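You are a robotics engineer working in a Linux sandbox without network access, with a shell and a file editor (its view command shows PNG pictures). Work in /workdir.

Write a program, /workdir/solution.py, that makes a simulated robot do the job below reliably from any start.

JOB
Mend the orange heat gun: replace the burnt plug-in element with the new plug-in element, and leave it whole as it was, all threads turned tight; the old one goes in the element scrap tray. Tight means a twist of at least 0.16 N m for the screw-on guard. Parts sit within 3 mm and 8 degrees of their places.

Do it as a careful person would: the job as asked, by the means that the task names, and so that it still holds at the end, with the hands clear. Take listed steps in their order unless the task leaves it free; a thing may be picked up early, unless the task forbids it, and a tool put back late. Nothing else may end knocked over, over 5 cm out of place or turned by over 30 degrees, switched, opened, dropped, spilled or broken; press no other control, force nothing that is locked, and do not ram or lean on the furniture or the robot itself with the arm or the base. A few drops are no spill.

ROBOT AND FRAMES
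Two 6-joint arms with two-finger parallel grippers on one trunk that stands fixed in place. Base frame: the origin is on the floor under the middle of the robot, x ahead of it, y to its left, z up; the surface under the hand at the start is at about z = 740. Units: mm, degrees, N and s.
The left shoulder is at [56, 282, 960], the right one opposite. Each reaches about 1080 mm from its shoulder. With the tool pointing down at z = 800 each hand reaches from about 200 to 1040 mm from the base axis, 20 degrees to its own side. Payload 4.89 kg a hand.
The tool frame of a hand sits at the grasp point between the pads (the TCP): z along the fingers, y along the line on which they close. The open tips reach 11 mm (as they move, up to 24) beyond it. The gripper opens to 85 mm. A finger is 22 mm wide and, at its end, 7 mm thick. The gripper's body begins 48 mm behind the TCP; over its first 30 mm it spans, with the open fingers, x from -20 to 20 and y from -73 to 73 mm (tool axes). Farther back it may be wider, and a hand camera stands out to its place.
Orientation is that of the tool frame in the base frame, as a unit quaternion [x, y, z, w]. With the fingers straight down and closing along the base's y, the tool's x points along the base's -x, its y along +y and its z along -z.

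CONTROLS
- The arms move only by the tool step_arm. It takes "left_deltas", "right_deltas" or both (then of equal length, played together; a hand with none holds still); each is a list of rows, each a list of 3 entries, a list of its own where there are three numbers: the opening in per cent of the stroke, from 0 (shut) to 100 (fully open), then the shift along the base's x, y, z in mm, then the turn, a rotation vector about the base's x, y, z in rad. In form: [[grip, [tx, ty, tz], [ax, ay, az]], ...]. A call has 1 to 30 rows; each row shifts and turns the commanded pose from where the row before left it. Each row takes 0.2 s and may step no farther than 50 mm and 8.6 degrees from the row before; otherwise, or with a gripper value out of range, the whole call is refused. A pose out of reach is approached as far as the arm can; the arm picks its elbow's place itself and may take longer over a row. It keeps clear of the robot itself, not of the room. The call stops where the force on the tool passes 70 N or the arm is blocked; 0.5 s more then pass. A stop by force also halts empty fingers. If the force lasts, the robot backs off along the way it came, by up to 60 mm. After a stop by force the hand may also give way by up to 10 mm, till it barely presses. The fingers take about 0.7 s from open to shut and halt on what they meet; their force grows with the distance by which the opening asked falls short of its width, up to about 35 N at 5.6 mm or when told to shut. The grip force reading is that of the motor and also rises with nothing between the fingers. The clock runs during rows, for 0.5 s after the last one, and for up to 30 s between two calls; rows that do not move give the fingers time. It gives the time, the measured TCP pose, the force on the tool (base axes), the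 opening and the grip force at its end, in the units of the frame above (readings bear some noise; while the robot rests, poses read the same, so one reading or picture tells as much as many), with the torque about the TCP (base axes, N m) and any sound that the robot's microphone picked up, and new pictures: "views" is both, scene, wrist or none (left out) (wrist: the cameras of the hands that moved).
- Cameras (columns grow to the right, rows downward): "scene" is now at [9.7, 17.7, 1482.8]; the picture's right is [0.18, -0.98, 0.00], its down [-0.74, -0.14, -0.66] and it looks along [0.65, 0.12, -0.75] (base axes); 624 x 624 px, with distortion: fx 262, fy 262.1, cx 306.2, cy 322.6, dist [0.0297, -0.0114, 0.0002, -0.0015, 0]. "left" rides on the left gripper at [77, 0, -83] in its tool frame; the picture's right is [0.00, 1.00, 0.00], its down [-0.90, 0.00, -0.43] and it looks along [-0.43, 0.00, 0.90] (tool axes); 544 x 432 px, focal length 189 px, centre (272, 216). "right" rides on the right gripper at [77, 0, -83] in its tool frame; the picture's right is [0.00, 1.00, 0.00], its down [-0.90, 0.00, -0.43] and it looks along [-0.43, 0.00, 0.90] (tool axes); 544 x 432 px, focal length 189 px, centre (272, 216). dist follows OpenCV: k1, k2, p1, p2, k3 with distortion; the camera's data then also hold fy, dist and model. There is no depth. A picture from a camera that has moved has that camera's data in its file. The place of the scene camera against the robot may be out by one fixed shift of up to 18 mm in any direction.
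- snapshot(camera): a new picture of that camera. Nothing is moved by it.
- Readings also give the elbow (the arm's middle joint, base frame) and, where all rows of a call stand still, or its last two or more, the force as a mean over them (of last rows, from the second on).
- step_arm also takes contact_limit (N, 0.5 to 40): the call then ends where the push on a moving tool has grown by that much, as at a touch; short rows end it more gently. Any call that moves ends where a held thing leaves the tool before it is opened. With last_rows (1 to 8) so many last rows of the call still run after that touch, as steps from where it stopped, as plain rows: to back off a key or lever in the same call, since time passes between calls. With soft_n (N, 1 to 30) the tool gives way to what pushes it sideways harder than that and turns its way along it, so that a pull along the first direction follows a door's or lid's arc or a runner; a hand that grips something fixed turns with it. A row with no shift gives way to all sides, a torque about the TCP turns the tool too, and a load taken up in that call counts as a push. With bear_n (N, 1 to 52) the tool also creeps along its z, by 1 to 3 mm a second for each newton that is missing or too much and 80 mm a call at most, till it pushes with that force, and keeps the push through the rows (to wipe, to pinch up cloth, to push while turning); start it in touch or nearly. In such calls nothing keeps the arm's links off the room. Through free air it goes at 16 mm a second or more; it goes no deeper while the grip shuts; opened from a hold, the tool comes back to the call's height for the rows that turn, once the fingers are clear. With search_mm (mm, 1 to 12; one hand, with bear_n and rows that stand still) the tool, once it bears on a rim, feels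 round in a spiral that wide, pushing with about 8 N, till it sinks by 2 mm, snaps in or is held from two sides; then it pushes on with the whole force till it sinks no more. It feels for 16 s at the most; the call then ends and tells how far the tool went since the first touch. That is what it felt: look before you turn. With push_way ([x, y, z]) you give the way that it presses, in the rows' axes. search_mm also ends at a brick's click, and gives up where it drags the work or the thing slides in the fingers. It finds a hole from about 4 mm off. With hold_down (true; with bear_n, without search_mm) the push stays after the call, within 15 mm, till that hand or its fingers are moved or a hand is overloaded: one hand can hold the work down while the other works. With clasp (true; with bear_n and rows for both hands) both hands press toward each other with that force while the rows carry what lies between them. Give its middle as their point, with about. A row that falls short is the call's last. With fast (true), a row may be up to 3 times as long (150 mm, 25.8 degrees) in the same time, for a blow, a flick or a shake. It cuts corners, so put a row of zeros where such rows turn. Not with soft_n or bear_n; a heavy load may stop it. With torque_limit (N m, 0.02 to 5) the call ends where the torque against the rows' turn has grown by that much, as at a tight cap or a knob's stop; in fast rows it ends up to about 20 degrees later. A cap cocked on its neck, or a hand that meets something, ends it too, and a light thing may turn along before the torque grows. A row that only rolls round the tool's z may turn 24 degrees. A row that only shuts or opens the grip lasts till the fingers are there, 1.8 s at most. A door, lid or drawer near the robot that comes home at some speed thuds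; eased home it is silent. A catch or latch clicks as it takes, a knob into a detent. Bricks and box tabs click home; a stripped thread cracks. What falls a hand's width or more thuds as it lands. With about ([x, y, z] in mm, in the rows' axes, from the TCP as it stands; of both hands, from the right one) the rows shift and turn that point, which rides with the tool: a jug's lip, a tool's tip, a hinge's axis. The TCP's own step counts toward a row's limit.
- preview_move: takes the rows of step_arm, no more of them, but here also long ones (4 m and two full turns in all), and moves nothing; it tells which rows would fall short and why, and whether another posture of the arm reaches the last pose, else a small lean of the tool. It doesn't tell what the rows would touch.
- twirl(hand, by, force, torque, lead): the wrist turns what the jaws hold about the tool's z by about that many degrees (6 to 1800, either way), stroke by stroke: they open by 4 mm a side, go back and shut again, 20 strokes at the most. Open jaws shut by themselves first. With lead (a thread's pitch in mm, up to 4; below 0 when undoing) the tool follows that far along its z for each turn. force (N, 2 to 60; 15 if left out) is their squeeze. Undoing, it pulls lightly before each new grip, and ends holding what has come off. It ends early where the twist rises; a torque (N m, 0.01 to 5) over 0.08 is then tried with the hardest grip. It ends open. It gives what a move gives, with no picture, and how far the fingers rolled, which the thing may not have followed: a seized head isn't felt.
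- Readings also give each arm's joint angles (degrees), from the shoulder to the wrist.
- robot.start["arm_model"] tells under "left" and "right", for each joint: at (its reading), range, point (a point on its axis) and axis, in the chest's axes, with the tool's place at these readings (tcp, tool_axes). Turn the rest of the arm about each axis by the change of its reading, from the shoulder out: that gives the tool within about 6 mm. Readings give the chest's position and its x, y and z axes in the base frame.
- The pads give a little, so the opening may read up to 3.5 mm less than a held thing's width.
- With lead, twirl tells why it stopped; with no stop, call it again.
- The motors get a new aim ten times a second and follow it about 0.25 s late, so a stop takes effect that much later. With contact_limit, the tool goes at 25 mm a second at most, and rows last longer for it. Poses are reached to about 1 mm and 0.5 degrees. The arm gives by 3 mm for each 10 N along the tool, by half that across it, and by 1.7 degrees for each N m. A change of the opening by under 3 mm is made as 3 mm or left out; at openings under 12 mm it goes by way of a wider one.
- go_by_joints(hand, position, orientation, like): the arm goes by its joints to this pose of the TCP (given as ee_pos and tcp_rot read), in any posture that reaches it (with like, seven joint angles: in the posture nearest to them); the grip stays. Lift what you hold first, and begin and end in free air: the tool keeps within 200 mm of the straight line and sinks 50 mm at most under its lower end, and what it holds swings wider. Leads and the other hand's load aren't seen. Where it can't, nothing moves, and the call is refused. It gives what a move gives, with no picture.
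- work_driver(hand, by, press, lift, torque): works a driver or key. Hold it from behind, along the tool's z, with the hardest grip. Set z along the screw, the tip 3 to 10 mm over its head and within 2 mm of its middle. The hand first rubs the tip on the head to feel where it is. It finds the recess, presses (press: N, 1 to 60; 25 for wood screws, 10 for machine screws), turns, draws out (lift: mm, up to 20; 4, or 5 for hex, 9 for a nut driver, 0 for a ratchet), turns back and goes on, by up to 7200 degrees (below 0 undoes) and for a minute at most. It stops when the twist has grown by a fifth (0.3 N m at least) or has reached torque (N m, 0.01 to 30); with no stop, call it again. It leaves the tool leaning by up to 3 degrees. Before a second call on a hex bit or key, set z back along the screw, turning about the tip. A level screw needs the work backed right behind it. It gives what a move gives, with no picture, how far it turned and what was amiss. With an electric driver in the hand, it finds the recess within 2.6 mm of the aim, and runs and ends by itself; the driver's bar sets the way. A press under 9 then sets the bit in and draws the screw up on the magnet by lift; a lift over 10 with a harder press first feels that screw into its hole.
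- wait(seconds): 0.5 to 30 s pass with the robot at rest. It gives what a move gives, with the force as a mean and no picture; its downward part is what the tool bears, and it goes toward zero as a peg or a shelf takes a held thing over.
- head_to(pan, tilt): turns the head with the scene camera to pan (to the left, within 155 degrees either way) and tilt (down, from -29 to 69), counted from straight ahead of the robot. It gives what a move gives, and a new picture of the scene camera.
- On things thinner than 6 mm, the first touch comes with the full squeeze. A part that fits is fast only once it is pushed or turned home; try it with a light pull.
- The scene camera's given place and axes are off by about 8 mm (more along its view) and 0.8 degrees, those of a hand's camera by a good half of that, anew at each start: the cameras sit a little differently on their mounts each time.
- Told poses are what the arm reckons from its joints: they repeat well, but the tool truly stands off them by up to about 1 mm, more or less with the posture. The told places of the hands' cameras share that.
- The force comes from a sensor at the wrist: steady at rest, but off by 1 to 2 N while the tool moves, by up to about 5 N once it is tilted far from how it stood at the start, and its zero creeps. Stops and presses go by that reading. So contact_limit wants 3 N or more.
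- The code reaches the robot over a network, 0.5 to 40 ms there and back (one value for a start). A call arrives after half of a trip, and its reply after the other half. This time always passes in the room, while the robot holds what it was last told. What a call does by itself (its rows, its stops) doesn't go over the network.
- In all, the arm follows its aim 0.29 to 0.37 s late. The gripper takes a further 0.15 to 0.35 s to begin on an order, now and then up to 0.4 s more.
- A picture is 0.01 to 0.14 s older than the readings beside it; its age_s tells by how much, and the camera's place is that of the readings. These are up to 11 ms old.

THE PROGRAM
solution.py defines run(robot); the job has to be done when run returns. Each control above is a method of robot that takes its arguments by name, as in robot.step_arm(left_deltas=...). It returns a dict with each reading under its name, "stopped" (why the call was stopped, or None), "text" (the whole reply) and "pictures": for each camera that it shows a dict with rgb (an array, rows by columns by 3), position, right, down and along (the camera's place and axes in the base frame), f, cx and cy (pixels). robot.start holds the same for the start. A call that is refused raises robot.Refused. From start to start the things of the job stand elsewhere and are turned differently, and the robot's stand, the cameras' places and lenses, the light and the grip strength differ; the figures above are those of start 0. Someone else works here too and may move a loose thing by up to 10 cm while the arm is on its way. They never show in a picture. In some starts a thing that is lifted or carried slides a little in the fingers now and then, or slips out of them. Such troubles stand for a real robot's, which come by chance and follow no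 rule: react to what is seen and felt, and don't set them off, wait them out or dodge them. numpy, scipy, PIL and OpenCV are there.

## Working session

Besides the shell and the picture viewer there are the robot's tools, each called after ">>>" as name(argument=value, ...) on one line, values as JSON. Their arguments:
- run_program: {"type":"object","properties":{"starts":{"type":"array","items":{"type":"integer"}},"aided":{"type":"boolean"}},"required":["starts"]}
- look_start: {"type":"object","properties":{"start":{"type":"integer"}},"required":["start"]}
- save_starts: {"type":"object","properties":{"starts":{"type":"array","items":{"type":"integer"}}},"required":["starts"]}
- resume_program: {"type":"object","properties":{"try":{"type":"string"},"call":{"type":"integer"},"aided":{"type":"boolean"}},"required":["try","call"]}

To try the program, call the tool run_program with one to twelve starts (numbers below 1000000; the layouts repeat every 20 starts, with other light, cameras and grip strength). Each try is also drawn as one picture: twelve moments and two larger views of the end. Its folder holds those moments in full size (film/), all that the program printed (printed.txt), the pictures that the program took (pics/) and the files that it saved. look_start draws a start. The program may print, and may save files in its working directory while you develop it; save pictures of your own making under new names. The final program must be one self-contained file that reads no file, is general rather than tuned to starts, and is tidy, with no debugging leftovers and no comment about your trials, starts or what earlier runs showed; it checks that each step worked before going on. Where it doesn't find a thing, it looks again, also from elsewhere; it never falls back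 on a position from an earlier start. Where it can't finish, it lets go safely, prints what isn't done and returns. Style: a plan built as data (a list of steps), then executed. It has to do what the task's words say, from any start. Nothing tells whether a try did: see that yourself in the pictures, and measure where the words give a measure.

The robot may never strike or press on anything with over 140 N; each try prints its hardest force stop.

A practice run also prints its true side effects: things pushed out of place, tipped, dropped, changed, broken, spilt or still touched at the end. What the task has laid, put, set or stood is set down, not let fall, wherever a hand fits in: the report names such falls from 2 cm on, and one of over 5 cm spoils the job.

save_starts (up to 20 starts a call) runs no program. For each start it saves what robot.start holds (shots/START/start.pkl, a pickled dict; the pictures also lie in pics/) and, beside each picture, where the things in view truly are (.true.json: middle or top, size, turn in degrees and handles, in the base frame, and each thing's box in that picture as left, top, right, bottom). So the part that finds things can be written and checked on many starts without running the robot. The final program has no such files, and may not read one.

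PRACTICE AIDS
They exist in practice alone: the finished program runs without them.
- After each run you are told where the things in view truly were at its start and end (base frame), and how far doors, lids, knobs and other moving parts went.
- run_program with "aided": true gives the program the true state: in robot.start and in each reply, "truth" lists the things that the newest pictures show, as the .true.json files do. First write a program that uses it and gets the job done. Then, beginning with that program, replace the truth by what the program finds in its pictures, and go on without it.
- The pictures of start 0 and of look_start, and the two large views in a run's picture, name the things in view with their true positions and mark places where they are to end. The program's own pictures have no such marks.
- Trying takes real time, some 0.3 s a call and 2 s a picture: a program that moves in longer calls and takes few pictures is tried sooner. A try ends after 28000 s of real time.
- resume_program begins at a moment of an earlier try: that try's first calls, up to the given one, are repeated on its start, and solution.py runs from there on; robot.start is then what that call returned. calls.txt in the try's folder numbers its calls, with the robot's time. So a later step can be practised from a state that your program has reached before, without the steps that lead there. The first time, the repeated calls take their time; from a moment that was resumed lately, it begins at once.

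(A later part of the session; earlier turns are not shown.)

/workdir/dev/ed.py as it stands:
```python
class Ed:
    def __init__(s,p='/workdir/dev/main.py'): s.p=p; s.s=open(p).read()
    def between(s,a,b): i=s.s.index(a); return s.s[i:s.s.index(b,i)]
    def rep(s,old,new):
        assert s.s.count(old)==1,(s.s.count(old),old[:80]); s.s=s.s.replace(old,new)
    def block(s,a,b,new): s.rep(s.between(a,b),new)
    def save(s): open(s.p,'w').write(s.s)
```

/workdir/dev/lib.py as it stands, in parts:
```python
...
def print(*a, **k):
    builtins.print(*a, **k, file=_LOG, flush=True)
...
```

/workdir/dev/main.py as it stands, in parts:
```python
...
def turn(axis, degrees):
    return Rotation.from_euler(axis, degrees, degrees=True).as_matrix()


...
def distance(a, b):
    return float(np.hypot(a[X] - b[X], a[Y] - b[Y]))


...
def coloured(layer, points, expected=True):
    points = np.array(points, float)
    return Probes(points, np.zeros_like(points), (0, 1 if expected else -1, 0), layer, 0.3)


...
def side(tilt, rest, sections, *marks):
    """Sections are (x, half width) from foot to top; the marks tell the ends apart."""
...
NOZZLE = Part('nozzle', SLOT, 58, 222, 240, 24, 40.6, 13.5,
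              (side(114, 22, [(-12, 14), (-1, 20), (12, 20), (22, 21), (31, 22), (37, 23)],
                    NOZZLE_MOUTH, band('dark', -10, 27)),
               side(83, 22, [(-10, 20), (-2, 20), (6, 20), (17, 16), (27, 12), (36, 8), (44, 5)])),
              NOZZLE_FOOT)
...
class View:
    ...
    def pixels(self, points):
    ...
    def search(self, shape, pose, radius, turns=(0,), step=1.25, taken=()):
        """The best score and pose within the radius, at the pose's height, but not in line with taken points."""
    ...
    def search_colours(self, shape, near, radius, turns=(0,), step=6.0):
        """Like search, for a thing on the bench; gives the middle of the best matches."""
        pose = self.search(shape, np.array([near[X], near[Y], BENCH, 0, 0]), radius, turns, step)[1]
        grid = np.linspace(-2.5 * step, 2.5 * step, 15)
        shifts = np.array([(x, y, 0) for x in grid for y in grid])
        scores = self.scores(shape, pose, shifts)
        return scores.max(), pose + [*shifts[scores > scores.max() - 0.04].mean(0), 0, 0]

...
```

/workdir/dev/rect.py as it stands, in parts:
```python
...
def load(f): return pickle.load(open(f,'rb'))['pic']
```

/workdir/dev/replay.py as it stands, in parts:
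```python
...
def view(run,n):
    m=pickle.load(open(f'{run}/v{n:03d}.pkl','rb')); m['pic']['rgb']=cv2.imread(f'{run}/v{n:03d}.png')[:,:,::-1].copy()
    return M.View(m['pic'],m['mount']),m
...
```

```bash
cd /workdir; sed -n 900,1410p dev/main.py
```

```text
    def grip_point(self, part, pose, rotation):
        """Where the TCP has to be for the jaws to shut evenly on the part."""
        return pose[:3] + (part.grip - part.height) * UP - self.jaw_offset * rotation[:, 1]

    def close_on(self, part, pose):
        """Shut the jaws; True if they have the part that stands at the pose."""
        hand = self.right
        hand.set_opening(0)
        if abs(hand.width - part.width) > 2.5:
            return False
        top = hand.rotation.T @ (pose[:3] - hand.position)
        top[Y] = self.jaw_offset
        spin = 0.0 if part.shape.round else fold(pose[HEADING] - self.hand_heading(), 180)
        self.hold = Hold(part, top, spin, self.lean)
        self.places.pop(part, None)
        return True

    def grasp(self, part, pose, heading):
        """Grip the part that stands at the pose; False if it is no longer there."""
        hand = self.right
        rotation = tool(heading, self.lean)
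        target = self.grip_point(part, pose, rotation)
        hand.opening = part.width + 24
        hand.settle([*target[:2], pose[Z] + 26], rotation)
        seen = self.sight(part.shape, pose, 6)
        if not seen or distance(seen[1], pose) > 3 or hand.move(target, rotation, touch=5):
            hand.move_z(pose[Z] + HOVER)
            return False
        hand.settle(target, rotation)
        if not self.close_on(part, pose):
            self.release(part, pose)
            return False
        self.note_hold()
        return True

    def note_hold(self):
        """See where the jaws have put the part, and keep its look to compare with."""
        hand, hold, view = self.right, self.hold, self.look()
        shape, seen = hold.part.shape, self.held_pose()
        if not shape.round:
            seen = view.search(shape, seen, 2.5, np.arange(-10, 11, 2.5))[1]
        seen = self.fit_in_hand(view, seen)
        if view.support(shape, seen) > 0.5:
            self.jaw_offsets.append(np.clip((seen[:3] - hand.position) @ hand.rotation[:, 1], -2.5, 2.5))
            hold.top[Y] = self.jaw_offset
            hold.spin = seen[HEADING] - self.hand_heading()
        hold.patch = view.patch(self.nearest_edge(), 9, 13)

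    def fit_in_hand(self, view, pose):
        shape = self.hold.part.shape
        return fit([view], shape, pose, (X, Y, Z, TILT) if shape in (RIM, BORE) else (X, Y))

    def nearest_edge(self):
        """The point of the held part's solid top that is nearest to the camera."""
        pose = self.held_pose()
        if self.hold.part is NOZZLE:
            return pose[:3] + turn('z', pose[HEADING] - HALF_FACET) @ [24, 0, 0]
        return pose[:3] + turn('z', self.hand_heading()) @ [13, 0, 0]

    def check_grip(self):
        if self.right.width < self.hold.part.width - 8:
            raise Dropped('the part is no longer in the hand')

    def check_hold(self, slide=0):
        """Look at the part in the hand; True if it sits as it was gripped. A ring may have slid that far down."""
        self.check_grip()
        view, shape, pose = self.look(), self.hold.part.shape, self.held_pose()
        if shape in (RIM, BORE):
            shifts = np.mgrid[-3:4, -3:4, -slide - 2:4].reshape(3, -1).T
            pose[:3] += shifts[view.scores(shape, pose, shifts).argmax()]
            pose = self.fit_in_hand(view, pose)
            return view.support(shape, pose) > 0.55 and abs(pose[TILT]) < 5
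        window = view.patch(self.nearest_edge(), 12, 38)
        likeness = cv2.matchTemplate(window, self.hold.patch, cv2.TM_CCOEFF_NORMED).max(1)
        return likeness.max() > 0.6 and abs(likeness.argmax() - len(likeness) // 2) <= 3

    def release(self, part, pose):
        """Open the jaws and rise clear of the part, which is to stand at the pose."""
        hand = self.right
        hand.set_opening(part.width + 22)
        self.hold = None
        hand.move_z(max(pose[Z], hand.position[Z] + part.height - part.grip) + HOVER)

    def carry_to(self, pose, over=0.0):
        """Bring the held part over the pose, clear of what stands that much higher than its foot."""
        position, rotation = self.hand_for(pose)
        position[Z] = min(position[Z] + over + CLEARANCE, self.ceiling)
        self.go(position, rotation)

    def set_down(self, pose):
        """Stand the held part at the pose and see that it stays; False if something is in the way.

        A part that has slid in the fingers meets the surface early or late.
        """
        hand, part = self.right, self.hold.part
        self.carry_to(pose)
        self.check_grip()
        position, rotation = self.hand_for(pose)
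        hand.move([*position[:2], self.bench + 10], rotation, touch=4)
        if hand.position[Z] > position[Z] + 18 and self.check_hold():
            hand.move_z(position[Z] + CLEARANCE)
            return False
        self.release(part, pose)
        self.places[part] = pose
        seen = self.sight(part.shape, pose, 25, range(-12, 13, 3))
        self.places[part] = seen[1] if seen else self.locate(part)
        return True

    def park(self, part):
        for _ in range(3):
            spot = self.free_spot(part)
            if self.set_down(spot):
                return
            self.room[np.linalg.norm(self.spots - spot[:2], axis=-1) < 80] = 0
        raise Trouble(f'the {part.name} cannot be put down')

    def pick_up(self, part):
        """Grip a part that stands loose, with the hand square to it."""
        for _ in range(6):
            pose = self.locate(part)
            if self.grasp(part, pose, self.grip_heading(part, pose)):
                self.right.move_z(self.right.position[Z] + 40)
                if abs(self.hold.spin) < 20:
                    return
                self.park(part)
        raise Trouble(f'the {part.name} cannot be gripped')

    # ---- fetching what has slipped out

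    def find_dropped(self, part):
        """A part that has slipped out is back on the gun, or somewhere on the bench."""
        print(f'The {part.name} has slipped out of the fingers.')
        near = self.right.position
        self.hold = None
        self.right.set_opening(STROKE)
        if distance(near, self.axis) > 60 or not self.is_on_gun(part):
            self.make_way(460)
            self.places[part] = self.retrieve(part, near)

    def is_on_gun(self, part):
        """The guard is known to be there by its hiding the sleeve."""
        self.hover(self.axis, self.ceiling)
        if part is GUARD:
            return self.look().search(SLEEVE, self.on_gun(SLEEVE_TOP), 4)[0] < 0
        guesses = (self.on_gun(part.seat + part.height + raised) for raised in (0, 8, 16))
        return any(self.sight(part.shape, guess, 12, range(-88, 89, 4)) for guess in guesses)

    def retrieve(self, part, near):
        """The pose of a part that has gone astray near a point; if it has fallen over, it is stood up first."""
        print(f'Looking for the {part.name} on the bench.')
        self.places.pop(part, None)
        for _ in range(15):
            self.right.opening = STROKE
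            standing = np.array([*near[:2], self.bench + part.height, self.heading, 0.0])
            pose = self.seek(part.shape, standing, 150, self.taken(part))
            if pose is not None:
                return pose
            upturned = part.foot and self.seek(part.foot, standing, 150, self.taken(part))
            with suppress(Dropped):
                if upturned is not None:
                    self.lay_down(part, upturned)
                else:
                    pose, lying = self.find_lying(part, near)
                    if distance(pose, near) > 110:
                        near = pose     # that far off it may yet be standing, so look again from there
                        continue
                    self.stand_up(part, pose, lying)
            near = self.right.position
        raise Trouble(f'the {part.name} cannot be stood up')

    def find_lying(self, part, near):
        """Search the bench from high up and check each find from straight above; gives its pose and side.

        A part that lies against something or at the bench's edge makes only a fair match.
        """
        middle, mistaken, finds = self.gun_frame(-130, -150, 0), self.taken(part), [(FAIR_MATCH, None, None)]
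        stations = middle[:2] + [(-40, 50), (-60, 250), (0, -180), (170, 0), (0, 400)]
        for station in (near[:2] + (0, 70), *stations):
            if self.hover(station, self.ceiling):
                view = self.look()
                for _ in range(3):
                    score, pose = best_of(view.search(lying.shape, np.array([*middle, 0, 0]), 500,
                                                      range(0, 360, 20), 7, mistaken) for lying in part.sides)
                    if score < 0.52:
                        break
                    finds.append(self.look_down_on(part, pose))
                    if finds[-1][0] > GOOD_MATCH:
                        return finds[-1][1:]
                    mistaken.append(pose)
        _, pose, lying = best_of(finds)
        if pose is None:
            raise Trouble(f'the {part.name} is not to be seen')
        return pose, lying

    def look_down_on(self, part, guess):
        """The score, pose and side of a part that lies near the guess, with the camera straight above it."""
        for spin in (0, -90, -180):
            under_camera = turn('z', self.heading + spin)[:2, 0] * 77
            if self.hover(guess[:2] - under_camera, self.bench + 190, spin):
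                view = self.look()
                return best_of((*view.search_colours(lying.shape, guess, 60, range(0, 360, 8), 2.5), lying)
                               for lying in part.sides)
        return -1.0, guess, None

    def take_fallen(self, part, place, height, headings, lean=0.0):
        """Grip a fallen part across its axis and lift it; gives the one of the headings that had most room."""
        hand, opening = self.right, part.width + 26
        middle = np.array([*place[:2], self.bench + height])
        heading = max(headings, key=lambda way: (suits_wrist(way), self.clearance(middle, tool(way, lean), opening)))
        rotation = tool(heading, lean)
        target = middle + rotation @ [0, -self.jaw_offset, max(LOWEST - height, 0) / rotation[Z, 2]]
        hand.opening = opening
        self.go(target + 70 * UP, rotation)
        if hand.move(target, touch=5):
            hand.move_z(hand.position[Z] + 6)
        hand.set_opening(0)
        held = -4 < hand.width - part.width < 13
        if not held:
            hand.set_opening(opening)
        hand.move_z(self.bench + LOW)
        if not held or hand.width < part.width - 8:
            raise Dropped(f'the {part.name} is not in the hand')
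        return heading

    def carry_low(self, spot, rotation):
        """Bring a fallen part over the spot; rise to the ceiling only if something tall is near the way."""
        hand, position = self.right, np.array([*spot[:2], self.bench + LOW])
        way = np.linspace(hand.position[:2], spot[:2], 20)
        barred = any(top > LOW - 35 and np.linalg.norm(way - (x, y), axis=1).min() < radius + 115
                     for x, y, radius, top in self.obstacles(None, self.gun_held))
        hand.travel(position, rotation, self.ceiling if barred else position[Z])

    def leave_on_bench(self):
        """Lower what is held till it touches, and let go of it."""
        hand = self.right
        hand.move_z(self.bench, touch=4)
        hand.set_opening(STROKE)
        hand.move_z(hand.position[Z] + 110)

    def swing_onto(self, spot, lean):
        """Swing what is held by leaning the hand to the right, and leave it on the spot."""
        hand = self.right
        hand.move([*spot[:2], self.bench + LOW], tool(90, -lean))
        self.leave_on_bench()
        hand.move(hand.aim, tool(90))

    def lay_down(self, part, pose):
        """Tip a part that stands on its head onto its side."""
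        spot = self.free_spot(part, lane=200)
        self.take_fallen(part, pose, part.height - 10, range(120, 300, 30))
        self.carry_low(spot, tool(90))
        self.swing_onto(spot, 60)

    def stand_up(self, part, pose, lying):
        """Lay the part out with its top to the right, grip it from that side and swing it upright."""
        spot = self.free_spot(part, lane=200)
        heading = self.take_fallen(part, pose, lying.rest, pose[HEADING] + [0, 180])
        self.carry_low(spot, tool(heading - pose[HEADING] - 90))
        self.leave_on_bench()
        score, pose, lying = self.look_down_on(part, spot)
        if score > GOOD_MATCH and abs(fold(pose[HEADING] + 90, 360)) < 60:
            self.take_fallen(part, pose, lying.rest, [pose[HEADING]], 38)
            self.swing_onto(spot, min(lying.tilt - 38, 60))

    # ---- taking apart

    def remove(self, part, take_off, put_away):
        """Take the part off the gun and put it away; fetch it again if it slips out."""
        for _ in range(8):
            try:
                if part in self.places:
                    self.pick_up(part)
                else:
                    self.hold_gun_again()
                    take_off(self, part)
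                put_away(self, part)
                self.hold_gun_again()
                return
            except Dropped:
                self.find_dropped(part)
        raise Trouble(f'the {part.name} keeps slipping out of the fingers')

    def grip_on_gun(self, part):
        for _ in range(3):
            pose = self.measure_built_in(part)
            if self.grasp(part, pose, pose[HEADING]):
                return
        raise Trouble(f'the {part.name} cannot be gripped')

    def pull_off(self, part):
        """Pull a push fit apart, the left hand pressing down as hard as the right one pulls."""
        left, right = self.left, self.right
        if not self.hold:
            self.grip_on_gun(part)
        unloaded, pressed = right.force()[Z], 3.0
        left.play([left.row(-pressed * UP)])
        try:
            for _ in range(20):
                press = 2.0 if pressed < 14 and unloaded - right.reading('wrist_force')[Z] > 0.9 * pressed else 0.0
                pressed += press
                right.play([right.row(2.5 * UP), right.row()],
                           left_deltas=left.count([left.row(-press * UP), left.row()]))
                if right.position[Z] > self.bench + part.below + part.grip + 2:
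                    return
            raise Trouble(f'the {part.name} does not come off')
        finally:
            left.play([left.row(pressed * UP)])

    def draw_up(self, part):
        """Lift the held part clear of what it sits on; False if it is caught."""
        return not self.right.move_z(self.bench + part.below + part.grip + 5, touch=18)

    def lift_off(self, part):
        self.grip_on_gun(part)
        if not self.draw_up(part):
            raise Trouble(f'the {part.name} does not come off')

    def centre_on_guard(self, rise):
        """Put the open hand round the guard, square to it, at whatever roll it has."""
        hand = self.right
        hand.opening = GUARD.width + 16
        hand.settle([*self.axis, self.bench + GUARD.seat + GUARD.grip + 1 + rise], tool(self.hand_heading()))

    def undo_thread(self):
        """Turn the guard off its thread and let it rest there, turned as it was."""
        hand, turned = self.right, 0.0
        for _ in range(6):
            self.centre_on_guard(0)
            why, rolled = hand.twirl(by=-405, force=30, lead=-GUARD_PITCH)
            turned += rolled
            if 'come off' in why:
                hand.roll(np.clip(turned - 360 * GUARD_TURNS, 0, 120))
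                hand.move([*self.axis, self.bench + GUARD.seat + GUARD.grip], touch=4)
            if why:
                return

    def unscrew(self, part):
        """Undo the guard, unless it is loose already, and lift it off with the hand's working lean."""
        hand = self.right
        self.measure_built_in(TUBE)
        target = np.array([*self.axis, self.bench + part.seat + part.grip + 1])
        hand.move(target + 28 * UP, tool(self.heading))
        if hand.move(target, touch=5):
            raise Trouble('the hand does not get round the guard')
        resting = self.on_gun(part.seat + part.height + GUARD_PITCH * GUARD_TURNS - 1)
        rotation = tool(self.heading, self.lean)
        for _ in range(3):
            if not self.guard_loose:
                self.undo_thread()
            self.guard_loose = True
            hand.set_opening(part.width + 16)
            hand.settle(self.grip_point(part, resting, rotation) - UP, rotation)
            if self.close_on(part, resting) and self.draw_up(part):
                return
            hand.set_opening(part.width + 16)
            self.hold, self.guard_loose = None, False
        raise Trouble('the guard does not come off its thread')

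    def scrap(self, part):
        """Stand the part in the middle of the tray, and see that it is in there."""
        for _ in range(4):
            self.find_tray(self.tray, 150)
            if self.set_down(np.array([*self.tray[:2], self.bench + TRAY_FLOOR + part.height, self.heading, 0.0])):
                self.find_tray(self.tray, 150)
                if distance(self.places[part], self.tray) < 36:
                    return
                self.pick_up(part)
        raise Trouble(f'the {part.name} does not get into the tray')

    # ---- building up

    def fit_part(self, part, base, fasten, take_off):
        """Fetch the part, lower it onto the shape that tops the gun and fasten it.

        If it does not go on or does not sit right, it is put down and gripped afresh.
        Where the look at it in the hand keeps raising doubts, touch decides.
        """
        for attempt in range(10):
            if part not in self.places or not self.gun_held:
                self.remove(part, take_off, Job.park)
            seat = self.measure_on_gun(base, part.below, f'seat of the {part.name}')
            seat[Z], seat[HEADING] = self.bench + part.seat + part.height, self.heading
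            try:
                self.pick_up(part)
                self.right.clicked = False
                self.carry_to(seat, part.below - part.seat)
                if not ((self.check_hold(part.play) or attempt >= 3) and self.lower_onto(part, seat)):
                    print(f'Putting the {part.name} down to grip it afresh.')
                    self.park(part)
                elif fasten(self, part):
                    return
            except Dropped:
                self.find_dropped(part)
        raise Trouble(f'the {part.name} does not go onto its seat')

    def lower_onto(self, part, seat):
        """True once the part is down on its seat. Where it catches, it is raised and tried a little aside.

        A push fit may rub, and gets a firmer push. The guard would be cocked by that. If it binds
        far down on the tube, lifting it would take the tube along, so it is left to be turned free.
        """
        hand = self.right
        hand.move_z(self.bench + part.below + part.grip + 7, touch=4)
        for index, aside in enumerate(((0, 0), (0, 2), (-2, 0), (0, -2), (2, 0), (0, 0))):
            position, rotation = self.hand_for(seat + [*aside, 0, 0, 0])
            if index:
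                hand.move_z(hand.position[Z] + 14)
            hand.settle([*position[:2], hand.aim[Z]], rotation)
            for push in (4,) if part in (GUARD, TUBE) else (4, 10):
                hand.move(position - 4 * UP, rotation, touch=push)
                if hand.position[Z] < position[Z] + part.play:
                    return True
        return part is GUARD and hand.position[Z] < position[Z] + 42

    def leave_seated(self, part):
        """Let go of the part; True if it is then seen to sit in its place."""
        self.release(part, self.on_gun(part.seat + part.height))
        pose = self.measure_built_in(part)
        square = part.shape.round or abs(fold(pose[HEADING] - self.heading, 180)) < 5
        return square and abs(pose[Z] - self.bench - part.seat - part.height) < 2.2

    def push_home(self, part):
        hand = self.right
        for _ in range(18):
            last = hand.clicked or hand.reading('wrist_force')[Z] > 48
            hand.play([hand.row(-2 * UP), hand.row()])
            if last:
                break
        hand.play([hand.row((hand.position - hand.aim - 1) * UP), hand.row()])
        return hand.clicked and self.leave_seated(part)

    def screw_tight(self, part):
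        """Turn the guard till the twist is reached; True if that is at the end of its thread."""
        hand = self.right
        hand.set_opening(part.width + 16)
        self.hold, self.guard_loose = None, False
        turned, tight = 0.0, False
        while not tight and turned < 360 * (GUARD_TURNS + 3):
            self.centre_on_guard(2)
            why, rolled = hand.twirl(by=405, force=20, lead=GUARD_PITCH, torque=GUARD_TORQUE)
            turned, tight = turned + max(rolled, 45), 'torque asked' in why
        hand.set_opening(part.width + 24)
        hand.move_z(self.bench + TUBE.seat + TUBE.height + 18)
        hand.move(hand.aim, tool(self.heading, self.lean))
        return tight and turned > 360 * (GUARD_TURNS - 0.6)

    def check_gun(self):
        pose = self.measure_built_in(NOZZLE)
        if abs(pose[Z] - self.bench - NOZZLE.seat - NOZZLE.height) > 2.5:
            raise Trouble('the gun does not stand as it did')

    def withdraw(self):
        if self.axis is not None:
            aside = self.gun_frame(-150, -200, self.ceiling + 40 - self.bench)
            self.right.travel(aside, tool(self.heading), self.ceiling)

    def lower_load(self):
        """Put down what the right hand holds: on a free spot, or else where the hand is."""
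        hand = self.right
        with suppress(Trouble):
            if self.hold:
                self.park(self.hold.part)
        if hand.opening == 0 and hand.width > 20:
            hand.move(hand.position + 20 * UP, tool(self.hand_heading()))
            hand.move_z(self.bench + LOWEST - 10, touch=4)
        hand.set_opening(STROKE)

    def give_up(self):
        """Put down what is held and take both hands away, as far as that can be done."""
        for action in (self.lower_load, self.withdraw, self.let_go_of_gun):
            try:
                action()
            except (Trouble, self.robot.Refused) as trouble:
                print(f'While letting go: {trouble}')


PLAN = [
    ('find the gun', Job.find_gun),
    ('find the new element', Job.find_new_element),
    ('calibrate the hand camera', Job.calibrate_camera),
    ('measure the gun', Job.measure_gun),
    ('find the tray and room for the parts', Job.survey_bench),
    ('hold the gun', Job.hold_gun),
    ('pull the nozzle off', Job.remove, NOZZLE, Job.pull_off, Job.park),
    ('unscrew the guard', Job.remove, GUARD, Job.unscrew, Job.park),
    ('lift the tube and its sleeve off', Job.remove, TUBE, Job.lift_off, Job.park),
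    ('pull the burnt element out and scrap it', Job.remove, BURNT, Job.pull_off, Job.scrap),
    ('plug the new element in', Job.fit_part, NEW, SOCKET, Job.push_home, Job.pull_off),
    ('put the tube and its sleeve back', Job.fit_part, TUBE, CAP, Job.leave_seated, Job.lift_off),
    ('screw the guard on tight', Job.fit_part, GUARD, RIM, Job.screw_tight, Job.unscrew),
    ('push the nozzle on', Job.fit_part, NOZZLE, RIM, Job.push_home, Job.pull_off),
    ('let go of the gun', Job.let_go_of_gun),
    ('check the gun', Job.check_gun),
    ('take the hands away', Job.withdraw),
]


def run(robot):
    job = Job(robot)
    for index, (words, action, *arguments) in enumerate(PLAN):
        try:
            action(job, *arguments)
        except (Trouble, robot.Refused) as trouble:
            print(f'Could not {words}: {trouble}.')
            job.give_up()
            print('Not done: ' + '; '.join(step[0] for step in PLAN[index:]) + '.')
            return
    print('The heat gun is mended.')
```

```bash
cd /workdir; cat dev/t30.py; cat dev/mk.sh; cat dev/mkx.sh; cat dev/x_real.py; cat dev/wrap.py; cat dev/summ.py; ls runs | tail -8
```

```text
from replay import *
import collections
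out=collections.defaultdict(list)
for run in sorted(glob.glob('runs/06[1-6]*')):
    try: L=open(run+'/log.txt').read().split('\n')
    except: continue
    for i,l in enumerate(L):
        k=re.match(r'< look_down_on nozzle -> \(([\d.]+) \[(.*?)\]\)(?: T\[nozzle \[(.*?)\].*tilt (\d+))?',l)
        if not k: continue
        n=int(re.search(r'#(\d+) snap',' '.join(L[i-2:i]))[1]); p=np.array(k[2].split(),float)
        c=np.array(k[3].split(','),float) if k[3] else None
        kind='flat(noT)' if c is None and float(k[1])>0.85 else 'other' if c is None or M.distance(c,p)>45 else 'tilt'+k[4]
        if len(out[kind])>=22: continue
        v,m=view(run,n); r=[v.search_colours(s.shape,p,60,range(0,360,8),2.5) for s in M.NOZZLE.sides]
        ex=''
        if kind=='tilt83':
            q=r[1][1]; A=M.turn('z',q[3]); ex=((c-q[:3])@A).round().tolist(),q[3]
        out[kind].append((round(float(r[0][0]),2),round(float(r[1][0]),2),*([ex] if ex else [])))
for k,v in out.items(): print(k,v)
#!/bin/bash
# usage: mk.sh [steps] [extra python]
cd /workdir; { cat dev/main.py; echo "_STEPS = ${1:-99}"; echo -e "$2"; cat dev/wrap.py; } > solution.py; python3 -c "
import ast;ast.parse(open('/workdir/solution.py').read())"
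#!/bin/bash
cd /workdir; { cat dev/main.py; echo "_STEPS = 99"; cat dev/$1; cat dev/wrap.py; } > solution.py; python3 -c "
import ast;ast.parse(open('/workdir/solution.py').read())"

# throwaway: let parts go at a random point of the real carry path, to practise the recovery
_rng = np.random.default_rng(); _carry = Job.carry_to; _play = Arm.play
_pick = lambda parts, p: parts[_rng.choice(len(parts), p=p)]
_todo = {(_pick([NOZZLE, GUARD, TUBE, BURNT], [.3, .25, .25, .2]), False), (_pick([NOZZLE, GUARD, TUBE, NEW], [.3, .25, .25, .2]), True)}
_arm = {}
def _c(job, pose, over=0.0):
    key = (job.hold.part, over > 0)
    if key in _todo:
        _todo.remove(key)
        far = distance(pose, job.right.position)
        _arm.update(job=job, left=_rng.uniform(0, far + 170) + (100 if over else 0))
    try: _carry(job, pose, over)
    finally: _arm.clear()
def _p(arm, rows, **options):
    if _arm and arm.side == 'right':
        for k, row in enumerate(rows):
            _arm['left'] -= np.linalg.norm(row[1])
            if _arm['left'] < 0:
                job = _arm['job']; part = job.hold.part; _arm.clear()
                wide = 100 * (part.width + 20) / STROKE
                _play(arm, [r if i < k else [wide, *r[1:]] for i, r in enumerate(rows[:k + 3])])
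                _log('TEST DROP', part.name, arm.position - [*job.axis, job.bench]); print('TEST DROP', part.name, (arm.position - [*job.axis, job.bench]).round())
                arm.call('wait', seconds=1)
                raise Dropped('test')
    return _play(arm, rows, **options)
Job.carry_to = _c; Arm.play = _p


# ======== development wrapper (logging only) ========
SHAPES = {'slot': SLOT, 'rim': RIM, 'bore': BORE, 'cap': CAP, 'socket': SOCKET, 'nfoot': NOZZLE_FOOT, 'gfoot': GUARD_FOOT, **{'side_' + p.name[:3] + str(k): s.shape for p in (NOZZLE, GUARD, TUBE, BURNT, NEW) for k, s in enumerate(p.sides)}}
import builtins as _b, pickle as _pk, time as _t, traceback as _tb
np.set_printoptions(suppress=True, linewidth=250, precision=2)
_LOG = open('log.txt', 'a'); _TR = {}; _N = [0]
def _log(*a): _b.print(*a, file=_LOG, flush=True)
def _truth(n):
    key = {'outlet tube': 'tube', 'burnt element': 'burnt', 'new element': 'new p'}.get(n, n)
    o = [o for k, o in _TR.items() if key in k]
    return ' '.join(f"T[{key} {o['centre']} top {o['foot_top_z'][1]} yaw {o['yaw']} tilt {o['tilt']}]" for o in o[:1]).replace('.0', '')
class _Spy:
    def __init__(s, robot): s._r = robot; s.start = robot.start; s.Refused = robot.Refused; s.seen(robot.start)
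    def seen(s, r):
        for o in r.get('truth') or []:
            if 'centre' in o: _TR[o['name']] = o
        r.pop('truth', None)
    def __getattr__(s, name):
        def f(**k):
            r = getattr(s._r, name)(**k); _N[0] += 1; tr = r.get('truth'); s.seen(r)
            h = 'left' if 'left_deltas' in k and 'right_deltas' not in k else 'right'
            if name == 'snapshot':
                pic = dict(r['pictures'][k['camera']]); fn = 'v%03d' % _N[0]
                cv2.imwrite(fn + '.png', pic.pop('rgb')[:, :, ::-1]); _pk.dump(dict(pic=pic, p=_JOB[0].right.position, R=_JOB[0].right.rotation, truth=tr, mount=_JOB[0].mount), open(fn + '.pkl', 'wb'))
                _log(f'  #{_N[0]} snapshot'); return r
            if name == 'preview_move' and 'short by' not in r['text']: return r
            if name == 'preview_move': _log(f'  #{_N[0]} preview', r['text'][:300].replace('\n', '|')); return r
            x = ' | '.join(l for l in r['text'].split('\n') if not l.startswith(('clock', 'left_', 'right_', 'chest', 'head ', 'right joints', 'left joints')))
            x = x.replace("the force on the tool changed by as much as was asked; the commanded pose now lies on the row's line, as far along as the tool got", 'TOUCH')
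            R = Rotation.from_quat(r[h + '_tcp_rot']).as_matrix()
            hd = np.degrees(np.arctan2(R[1, 0], R[0, 0])); both = f" L={r['left_ee_pos']} {r['left_wrist_force']}" if 'left_deltas' in k and 'right_deltas' in k else ''
            e = ''
            if name == 'step_arm' and h == 'right' and not r['stopped']:
                arm = _JOB[0].right; a, A = arm.aim, arm.attitude
                for _, sh, sp in k['right_deltas']: a = a + sh; A = Rotation.from_rotvec(sp).as_matrix() @ A
                e = f" e={(np.array(r['right_ee_pos']) - a).round(1).tolist()}{np.degrees(spin_between(A, R)).round(1).tolist()}"
            _log(f"  #{_N[0]} [{r['clock']:.0f}] {h[0]} {name[:5]}{'*' if 'contact_limit' in k else ''} p={r[h + '_ee_pos']} h={hd:.1f} z={np.degrees(R[:2, 2]).round(1).tolist()} j7={r[h + '_joint angles'][-1]} f={r[h + '_wrist_force']} w={r[h + '_width']}{e}{both}".replace(', ', ' '), '## ' + x[:400] if x else '')
            return r
        return f
def _show(v):
    if isinstance(v, Part): return v.name
    if isinstance(v, Shape): return [k for k, s in {**SHAPES, 'gun': GUN, 'spare': SPARE, 'tray': TRAY}.items() if s is v][0]
    if isinstance(v, View): return 'view'
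    if isinstance(v, Side): return f'side{v.tilt}'
    if isinstance(v, tuple) and v and isinstance(v[0], View): return _show(v[1])
    if isinstance(v, (tuple, list)): return '(' + ' '.join(map(_show, v)) + ')'
    if isinstance(v, (float, np.floating)): return f'{v:.2f}'
    return ' '.join(str(v).split())
def _trace(cls, name, before=False):
    f = getattr(cls, name)
    def g(s, *a, **k):
        if before: _log(f'> {name}', *map(_show, a))
        r = f(s, *a, **k)
        t = [_truth(x.name) for x in a if isinstance(x, Part)] + [_truth(x) for x in a if isinstance(x, str)]
        if name in ('check_hold', 'fit_in_hand') and s.hold: t = [_truth(s.hold.part.name), 'expected', _show(s.held_pose())]
        if name == 'sight' and r: t = ['support %.2f' % r[0].support(a[0], r[1])]
        if name == 'fit_in_hand': t += ['support %.2f' % a[0].support(s.hold.part.shape, r)]
        _log(f'< {name}', *map(_show, a[:1]), '->', _show(r), *t)
        return r
    setattr(cls, name, g)
for _n in ('sight', 'measure_on_gun', 'check_hold', 'fit_in_hand', 'locate', 'grip_heading', 'free_spot', 'leave_seated', 'look_down_on', 'is_on_gun'): _trace(Job, _n)
for _n in ('seek', 'grasp', 'set_down', 'lower_onto', 'pick_up', 'find_dropped', 'retrieve', 'find_lying', 'take_fallen', 'lay_down', 'stand_up'): _trace(Job, _n, True)
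_trace(View, 'search_colours')
_fm = fit_mount
def fit_mount(s, c):
    r = _fm(s, c); _log('< mount', r[0], r[1], [round(v.support(CAP, r[1]), 2) for v, _ in s]); return r
_JOB = []; _init = Job.__init__
def _i(s, robot): _init(s, robot); _JOB.append(s)
Job.__init__ = _i
def _step(words, f):
    def g(job, *a):
        _log('=====', words); return f(job, *a)
    return g
PLAN = [(w, _step(w, f), *a) for w, f, *a in PLAN][:_STEPS]
_run = run
def run(robot):
    try: _run(_Spy(robot))
    except Exception: _log(_tb.format_exc()); raise
    _log('FINAL', *[_truth(n) for n in ('nozzle', 'guard', 'tube', 'sleeve', 'new p', 'burnt', 'body')], 'lean', _JOB[0].lean, 'jaw', np.array(_JOB[0].jaw_offsets))
import sys,re,glob,collections
for run in sorted(glob.glob('/workdir/runs/%s_*'%sys.argv[1]),key=lambda r:int(r.split('start')[-1])):
    try: L=open(run+'/log.txt').read().split('\n')
    except: print(run,open(run+'/printed.txt').read()[:300]); continue
    ev=[];step=''
    for l in L:
        if l.startswith('====='): step=' '.join(l.split()[1:4])
        for key,lab in (('< check_hold -> False','slid'),('> seek','seek'),('> find_dropped','DROP'),('-> None$','none'),('< grasp.*-> False','nograsp'),('< lower_onto.*-> False','nolower'),('< leave_seated.*-> False','noseat'),('out of reach','REACH'),('Traceback','TRACE'),('thud','thud'),('force on the tool passed|blocked','FORCE')):
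            if re.search(key,l) and (lab!='none' or l.startswith('< sight')): ev.append((step,lab))
    c=collections.Counter(ev); last=[l for l in L if re.match(r'\s+#\d+ \[',l)][-1].split()[:2]
    print(run.split('/')[-1],last,open(run+'/printed.txt').read().strip().split('\n')[0][:130]); print('    ',', '.join(f'{s}:{k}x{n}' for (s,k),n in c.items()))
    if len(sys.argv)>2: print('    ',[l for l in L if l.startswith('FINAL')][0][6:].replace('T[','[').replace(' tilt 0',''))
066_start12
066_start13
066_start17
066_start3
066_start4
066_start6
066_start8
066_start9
```

```bash
cd /workdir; cat dev/replay.py; python3 dev/t30.py 2>&1 | cut -c1-1500
```

```text
import re,glob,sys,pickle,cv2,numpy as np,importlib
sys.path.insert(0,'/workdir/dev'); import main as M
np.set_printoptions(suppress=True,precision=2,linewidth=200)
def view(run,n):
    m=pickle.load(open(f'{run}/v{n:03d}.pkl','rb')); m['pic']['rgb']=cv2.imread(f'{run}/v{n:03d}.png')[:,:,::-1].copy()
    return M.View(m['pic'],m['mount']),m
def sights(run,shape):
    last=None;step='';out=[]
    for l in open(f'{run}/log.txt'):
        if l.startswith('====='): step=l[6:].strip()
        k=re.match(r'\s+#(\d+) snap',l)
        if k: n=int(k[1])
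        k=re.match(r'< sight (\w+) -> (None|\[.*?\])',l)
        if k and k[1]==shape:
            if k[2]!='None': last=np.array(k[2][1:-1].split(),float)
            if last is not None: out.append((step,n,last.copy(),k[2]!='None'))
    return out
tilt114 [(0.93, 1.0), (0.84, 1.0), (0.83, 0.93), (0.88, 1.0), (1.0, 0.95), (0.96, 0.95), (0.99, 0.95), (0.86, 0.99), (0.9, 0.99), (0.95, 0.95), (0.94, 1.0), (0.99, 0.95), (0.94, 0.93), (0.89, 0.96), (0.94, 0.92), (0.99, 0.95), (0.98, 0.9), (0.85, 0.8), (0.84, 0.85), (0.96, 1.0), (0.75, 0.75), (0.87, 0.93)]
other [(0.52, 0.61), (0.55, 0.61), (0.57, 0.6), (0.56, 0.65), (0.63, 0.75), (0.49, 0.73), (0.48, 0.61), (0.67, 0.76), (0.66, 0.77), (0.01, -0.02), (0.58, 0.75), (0.64, 0.71), (0.59, 0.61), (0.66, 0.71), (0.57, 0.7), (0.58, 0.61), (0.52, 0.6), (0.52, 0.6), (0.44, 0.61), (0.5, 0.66), (0.01, -0.02), (0.47, 0.61)]
flat(noT) [(0.97, 0.9), (0.96, 0.95), (0.97, 0.95), (0.97, 0.99), (0.94, 0.98), (0.99, 0.91), (0.96, 0.95), (0.98, 0.94), (0.98, 0.95), (0.98, 0.95), (0.99, 0.91), (1.0, 0.98), (0.99, 0.95), (1.0, 0.95)]
tilt83 [(0.69, 1.0, ([20.0, -0.0, 24.0], np.float64(224.0))), (0.73, 1.0, ([14.0, -1.0, 24.0], np.float64(224.0))), (0.67, 1.0, ([19.0, -0.0, 24.0], np.float64(232.0))), (0.7, 1.0, ([15.0, -1.0, 24.0], np.float64(224.0))), (0.67, 1.0, ([19.0, 0.0, 24.0], np.float64(224.0))), (0.68, 1.0, ([14.0, -0.0, 24.0], np.float64(224.0))), (0.71, 1.0, ([19.0, -0.0, 24.0], np.float64(216.0))), (0.69, 1.0, ([15.0, 0.0, 24.0], np.float64(216.0))), (0.71, 1.0, ([20.0, -0.0, 24.0], np.float64(208.0))), (0.71, 1.0, ([15.0, -1.0, 24.0], np.float64(208.0))), (0.7, 1.0, ([19.0, -0.0, 24.0], np.float64(208.0))), (0.68, 1.0, ([14.0, -1.0, 24.0], np.float64(208.0))), (0.69, 1.0, ([20.0, -1.0, 24.0], np.float64(208.0))), (0.74, 1.0, ([14.0, -1.0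, 24.0], np.float64(208.0))), (0.75, 1.0, ([16.0, 0.0, 24.0], np.float64(264.0))), (0.74, 1.0, ([15.0, -0.0, 24.0], np.float64(264.0))), (0.66, 1.0, ([21.0, 0.0, 24.0], np.float64(264.0))), (0.76, 1.0, ([15.0, -0.0, 24.0], np.float64(264.0))), (0.73, 1.0, ([15.0, -1.0, 24.0], np.float64(264.0))), (0.66, 1.0, ([20.0, 1.0, 24.0], np.float64(264.0)))]
```

```bash
cd /workdir; cat > dev/t31.py <<'E'
from replay import *
import collections
rows=collections.defaultdict(list); data=[]
for run in sorted(glob.glob('runs/06[1-6]*')):
    try: L=open(run+'/log.txt').read().split('\n')
    except: continue
    for i,l in enumerate(L):
        k=re.match(r'< look_down_on nozzle -> \(([\d.]+) \[(.*?)\]\)(?: T\[nozzle \[(.*?)\].*tilt (\d+))?',l)
        if not k: continue
        n=int(re.search(r'#(\d+) snap',' '.join(L[i-2:i]))[1]); p=np.array(k[2].split(),float)
        c=np.array(k[3].split(','),float) if k[3] else None
        kind='flat' if c is None and float(k[1])>0.85 else 'other' if c is None or M.distance(c,p)>45 else {'114':'flat','83':'edge'}.get(k[4],'tilt'+k[4])
        data.append((kind,run,n,p))
pickle.dump(data,open('dev/nozviews.pkl','wb'))
print(collections.Counter(d[0] for d in data))
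def rect(v,q,z=20):
    xs=np.arange(-50,70,0.6); ys=np.arange(-50,50,0.6)
    g=np.stack(np.meshgrid(xs,ys,indexing='xy'),-1); P=np.dstack([g,np.full(g.shape[:2],z)])@M.turn('z',q[3]).T+q[:3]
    px=v.pixels(P).astype(np.float32); im=cv2.remap(np.ascontiguousarray(v.picture['rgb']),px,None,cv2.INTER_CUBIC)
    for x in range(-40,70,20): cv2.line(im,(int((x+50)/.6),0),(int((x+50)/.6),8 if x else 16),(255,255,0),1)
    for y in range(-40,50,20): cv2.line(im,(0,int((y+50)/.6)),(8,int((y+50)/.6)),(255,255,0),1)
    return im
out=[]
for kind in ('flat','edge','other'):
    ds=[d for d in data if d[0]==kind]; ds=ds[::max(len(ds)//7,1)][:7]; r=[]
    for _,run,n,p in ds:
        v,m=view(run,n); s,q=v.search_colours(M.NOZZLE.sides[1].shape,p,60,range(0,360,8),2.5); im=rect(v,q)
        cv2.putText(im,'%s %.2f'%(kind,s),(20,160),0,0.5,(255,255,255),1); r.append(im)
    r+= [np.zeros_like(r[0])]*(7-len(r)); out.append(np.hstack(r))
cv2.imwrite('pics/noz_sides.png',np.vstack(out)[:,:,::-1])
E
python3 dev/t31.py
```

```text
Counter({'other': 92, 'flat': 38, 'edge': 20})
```

View /workdir/pics/noz_sides.png

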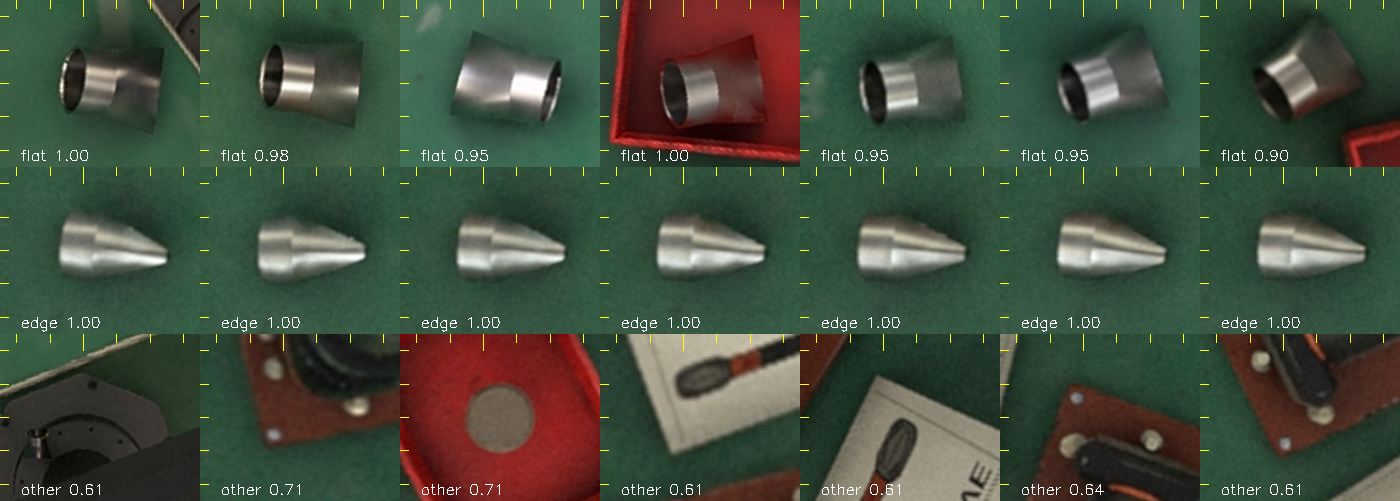

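```bash
cd /workdir; cat > dev/t32.py <<'E'
from replay import *
import collections
data=pickle.load(open('dev/nozviews.pkl','rb'))
S=[(-10, 20), (-2, 20), (6, 20), (17, 16), (27, 12), (36, 8), (44, 5)]
C=M.coloured
var={'flat':M.NOZZLE.sides[0],
 'plain':M.side(83,22,S),
 'nodark':M.side(83,22,S,C('dark',[(x,y,30) for x in range(-10,40,6) for y in(-2,2)],False)),
 'white':M.side(83,22,S,C('white',[(x,y,30) for x in range(-10,40,6) for y in(-2,2)])),
 'white+corn':M.side(83,22,S,C('white',[(x,y,30) for x in range(-10,40,6) for y in(-2,2)]),C('backdrop',[(x,y,22) for x in (32,38,44) for y in(-22,-17,17,22)])),
}
res=collections.defaultdict(list)
for kind,run,n,p in data:
    v,m=view(run,n)
    res[kind].append([v.search_colours(s.shape,p,60,range(0,360,8),2.5)[0] for s in var.values()])
print(list(var))
for k,r in res.items():
    r=np.array(r); print(k,len(r)); print(np.percentile(r,[0,10,50,90,100],axis=0))
r=np.array(res['flat']); print(r[np.argsort(r[:,0])[:8]])
E
time python3 dev/t32.py
```

```text
['flat', 'plain', 'nodark', 'white', 'white+corn']
flat 38
[[0.75 0.75 0.62 0.47 0.48]
 [0.84 0.88 0.77 0.54 0.54]
 [0.96 0.95 0.86 0.62 0.68]
 [0.99 1.   0.89 0.84 0.81]
 [1.   1.   0.93 0.86 0.86]]
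other 92
[[ 0.   -0.02  0.29 -0.32 -0.1 ]
 [ 0.32  0.35  0.46  0.08  0.1 ]
 [ 0.52  0.61  0.73  0.29  0.33]
 [ 0.62  0.71  0.79  0.73  0.63]
 [ 0.69  0.77  0.83  0.73  0.67]]
edge 20
[[0.66 1.   1.   0.95 0.96]
 [0.67 1.   1.   0.99 0.99]
 [0.7  1.   1.   1.   1.  ]
 [0.74 1.   1.   1.   1.  ]
 [0.76 1.   1.   1.   1.  ]]
[[0.75 0.75 0.65 0.55 0.54]
 [0.76 0.76 0.62 0.5  0.54]
 [0.83 0.93 0.81 0.55 0.63]
 [0.84 1.   0.88 0.62 0.68]
 [0.84 0.85 0.78 0.51 0.52]
 [0.85 0.8  0.76 0.49 0.48]
 [0.86 0.99 0.89 0.64 0.7 ]
 [0.87 0.93 0.78 0.47 0.52]]
real	1m51.502s
user	1m51.361s
sys	0m0.178s
```

```bash
cd /workdir; python3 - <<'E'
import sys; sys.path.insert(0,'dev')
from ed import Ed
e=Ed()
e.rep("""               side(83, 22, [(-10, 20), (-2, 20), (6, 20), (17, 16), (27, 12), (36, 8), (44, 5)])),
""","""               side(83, 22, [(-10, 20), (-2, 20), (6, 20), (17, 16), (27, 12), (36, 8), (44, 5)],
                    coloured('white', [(x, y, 30) for x in range(-10, 40, 6) for y in (-2, 2)]),
                    coloured('backdrop', [(x, y, 22) for x in (32, 38, 44) for y in (-22, -17, 17, 22)]))),
""")
e.save()
E
cat > dev/t33.py <<'E'
from replay import *
data=pickle.load(open('dev/nozviews.pkl','rb'))
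bad=0;gap=[]
for kind,run,n,p in data:
    if kind=='other': continue
    v,m=view(run,n); r=[v.search_colours(s.shape,p,60,range(0,360,8),2.5)[0] for s in M.NOZZLE.sides]
    gap.append(round(float((r[0]-r[1])*(1 if kind=='flat' else -1)),2))
print(sorted(gap))
E
python3 dev/t33.py; grep -n "white', \[(x, y, 30" dev/main.py
```

```text
[0.05, 0.12, 0.13, 0.13, 0.14, 0.16, 0.16, 0.16, 0.17, 0.18, 0.2, 0.21, 0.22, 0.22, 0.22, 0.23, 0.23, 0.24, 0.24, 0.25, 0.26, 0.26, 0.26, 0.27, 0.27, 0.27, 0.27, 0.28, 0.28, 0.28, 0.29, 0.29, 0.3, 0.3, 0.3, 0.3, 0.3, 0.3, 0.3, 0.3, 0.31, 0.31, 0.31, 0.31, 0.31, 0.31, 0.31, 0.32, 0.32, 0.33, 0.33, 0.33, 0.34, 0.35, 0.35, 0.36, 0.36, 0.37]
202:                    coloured('white', [(x, y, 30) for x in range(-10, 40, 6) for y in (-2, 2)]),
```

```bash
cd /workdir; cat dev/x_edge.py; grep -l "slipped" runs/*/printed.txt | while read f; do d=$(dirname $f); if ! grep -q "TEST" $f; then echo "$d: $(grep -c slipped $f) | $(grep slipped $f | head -3 | cut -c1-40 | tr '\n' ' ') | $(grep -E 'mended|Could not' $f | cut -c1-90)"; fi; done | tail -50; ls runs/065_start126; grep -n "left the tool" runs/065_start12[46]/calls.txt | cut -c1-300
```

```text
# throwaway: leave parts lying in the near-left zone, and aim the guard badly, to practise the recovery
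_rng = np.random.default_rng(); _set_down = Job.set_down; _lower = Job.lower_onto
_off = {[NOZZLE, GUARD, TUBE, BURNT][_rng.integers(4)]}; _on = {[NOZZLE, GUARD, TUBE, NEW][_rng.integers(4)]}
def _fall(job):
    hand, part = job.right, job.hold.part
    job.make_way(460)
    x, y = _rng.uniform(330, 440), job.axis[1] + _rng.uniform(20, 130); y = min(y, 290)
    _log('TEST DROP', part.name, x, y)
    job.go(np.array([x, y, job.bench + 190]), tool(-90)); hand.move([x, y, job.bench + 30 + part.grip], tool(-90, 50))
    hand.set_opening(STROKE); hand.call('wait', seconds=2)
    hand.move([x, y - 60, job.bench + 220]); hand.move(hand.aim, tool(job.heading))
    job.go(job.gun_frame(-150, -150, 300), tool(job.heading))
    raise Dropped('test')
def _drop(job, pose):
    if job.hold.part not in _off: return _set_down(job, pose)
    _off.remove(job.hold.part); _fall(job)
def _aim(job, part, seat):
    if part in _on:
        _on.remove(part); _fall(job)
    if part is GUARD:
        a = np.radians(_rng.uniform(0, 360)); off = 2.4 * np.array([np.cos(a), np.sin(a), 0, 0, 0]); _log('TEST AIM', off)
        seat = seat + off
    return _lower(job, part, seat)
Job.set_down = _drop; Job.lower_onto = _aim
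runs/026_start15: 1 | Could not put the nozzle down: the part   | Could not put the nozzle down: the part slipped out of the fingers.
runs/047_start82: 1 | The nozzle has slipped out of the finger  | Could not pull the nozzle off: the nozzle is not to be seen.
runs/058_start82: 1 | The nozzle has slipped out of the finger  | Could not pull the nozzle off: the right hand cannot reach [ 209.  145. 1084.].
runs/058_start83: 1 | The nozzle has slipped out of the finger  | The heat gun is mended.
runs/058_start90: 1 | The nozzle has slipped out of the finger  | Could not pull the nozzle off: the nozzle is not to be seen.
runs/061_start16: 1 | The burnt element has slipped out of the  | Could not pull the burnt element out and scrap it: the views of the burnt element do not a
runs/061_start5: 2 | The outlet tube has slipped out of the f The new element has slipped out of the f  | The heat gun is mended.
runs/061_start7: 1 | The guard has slipped out of the fingers  | Could not unscrew the guard: the right arm was stopped: stopped in row 1 (right hand): the
runs/061_start82: 2 | The guard has slipped out of the fingers The guard has slipped out of the fingers  | The heat gun is mended.
runs/061_start83: 2 | The burnt element has slipped out of the The outlet tube has slipped out of the f  | The heat gun is mended.
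runs/061_start90: 1 | The nozzle has slipped out of the finger  | Could not pull the nozzle off: the nozzle is not to be seen.
runs/062_start100: 1 | The nozzle has slipped out of the finger  | The heat gun is mended.
runs/062_start94: 1 | The guard has slipped out of the fingers  | The heat gun is mended.
runs/062_start96: 1 | The nozzle has slipped out of the finger  | Could not put the tube and its sleeve back: the right hand cannot reach [ 701.  168. 1085.
runs/062_start98: 2 | The guard has slipped out of the fingers The guard has slipped out of the fingers  | The heat gun is mended.
runs/063_start104: 1 | The guard has slipped out of the fingers  | The heat gun is mended.
runs/063_start109: 1 | The nozzle has slipped out of the finger  | The heat gun is mended.
runs/063_start136: 1 | The nozzle has slipped out of the finger  | The heat gun is mended.
runs/065_start124: 2 | The nozzle has slipped out of the finger The nozzle has slipped out of the finger  | The heat gun is mended.
runs/065_start126: 1 | The nozzle has slipped out of the finger  | Could not pull the nozzle off: the nozzle is not to be seen.
calls.txt
film
film.png
pics
printed.txt
solution.py
```

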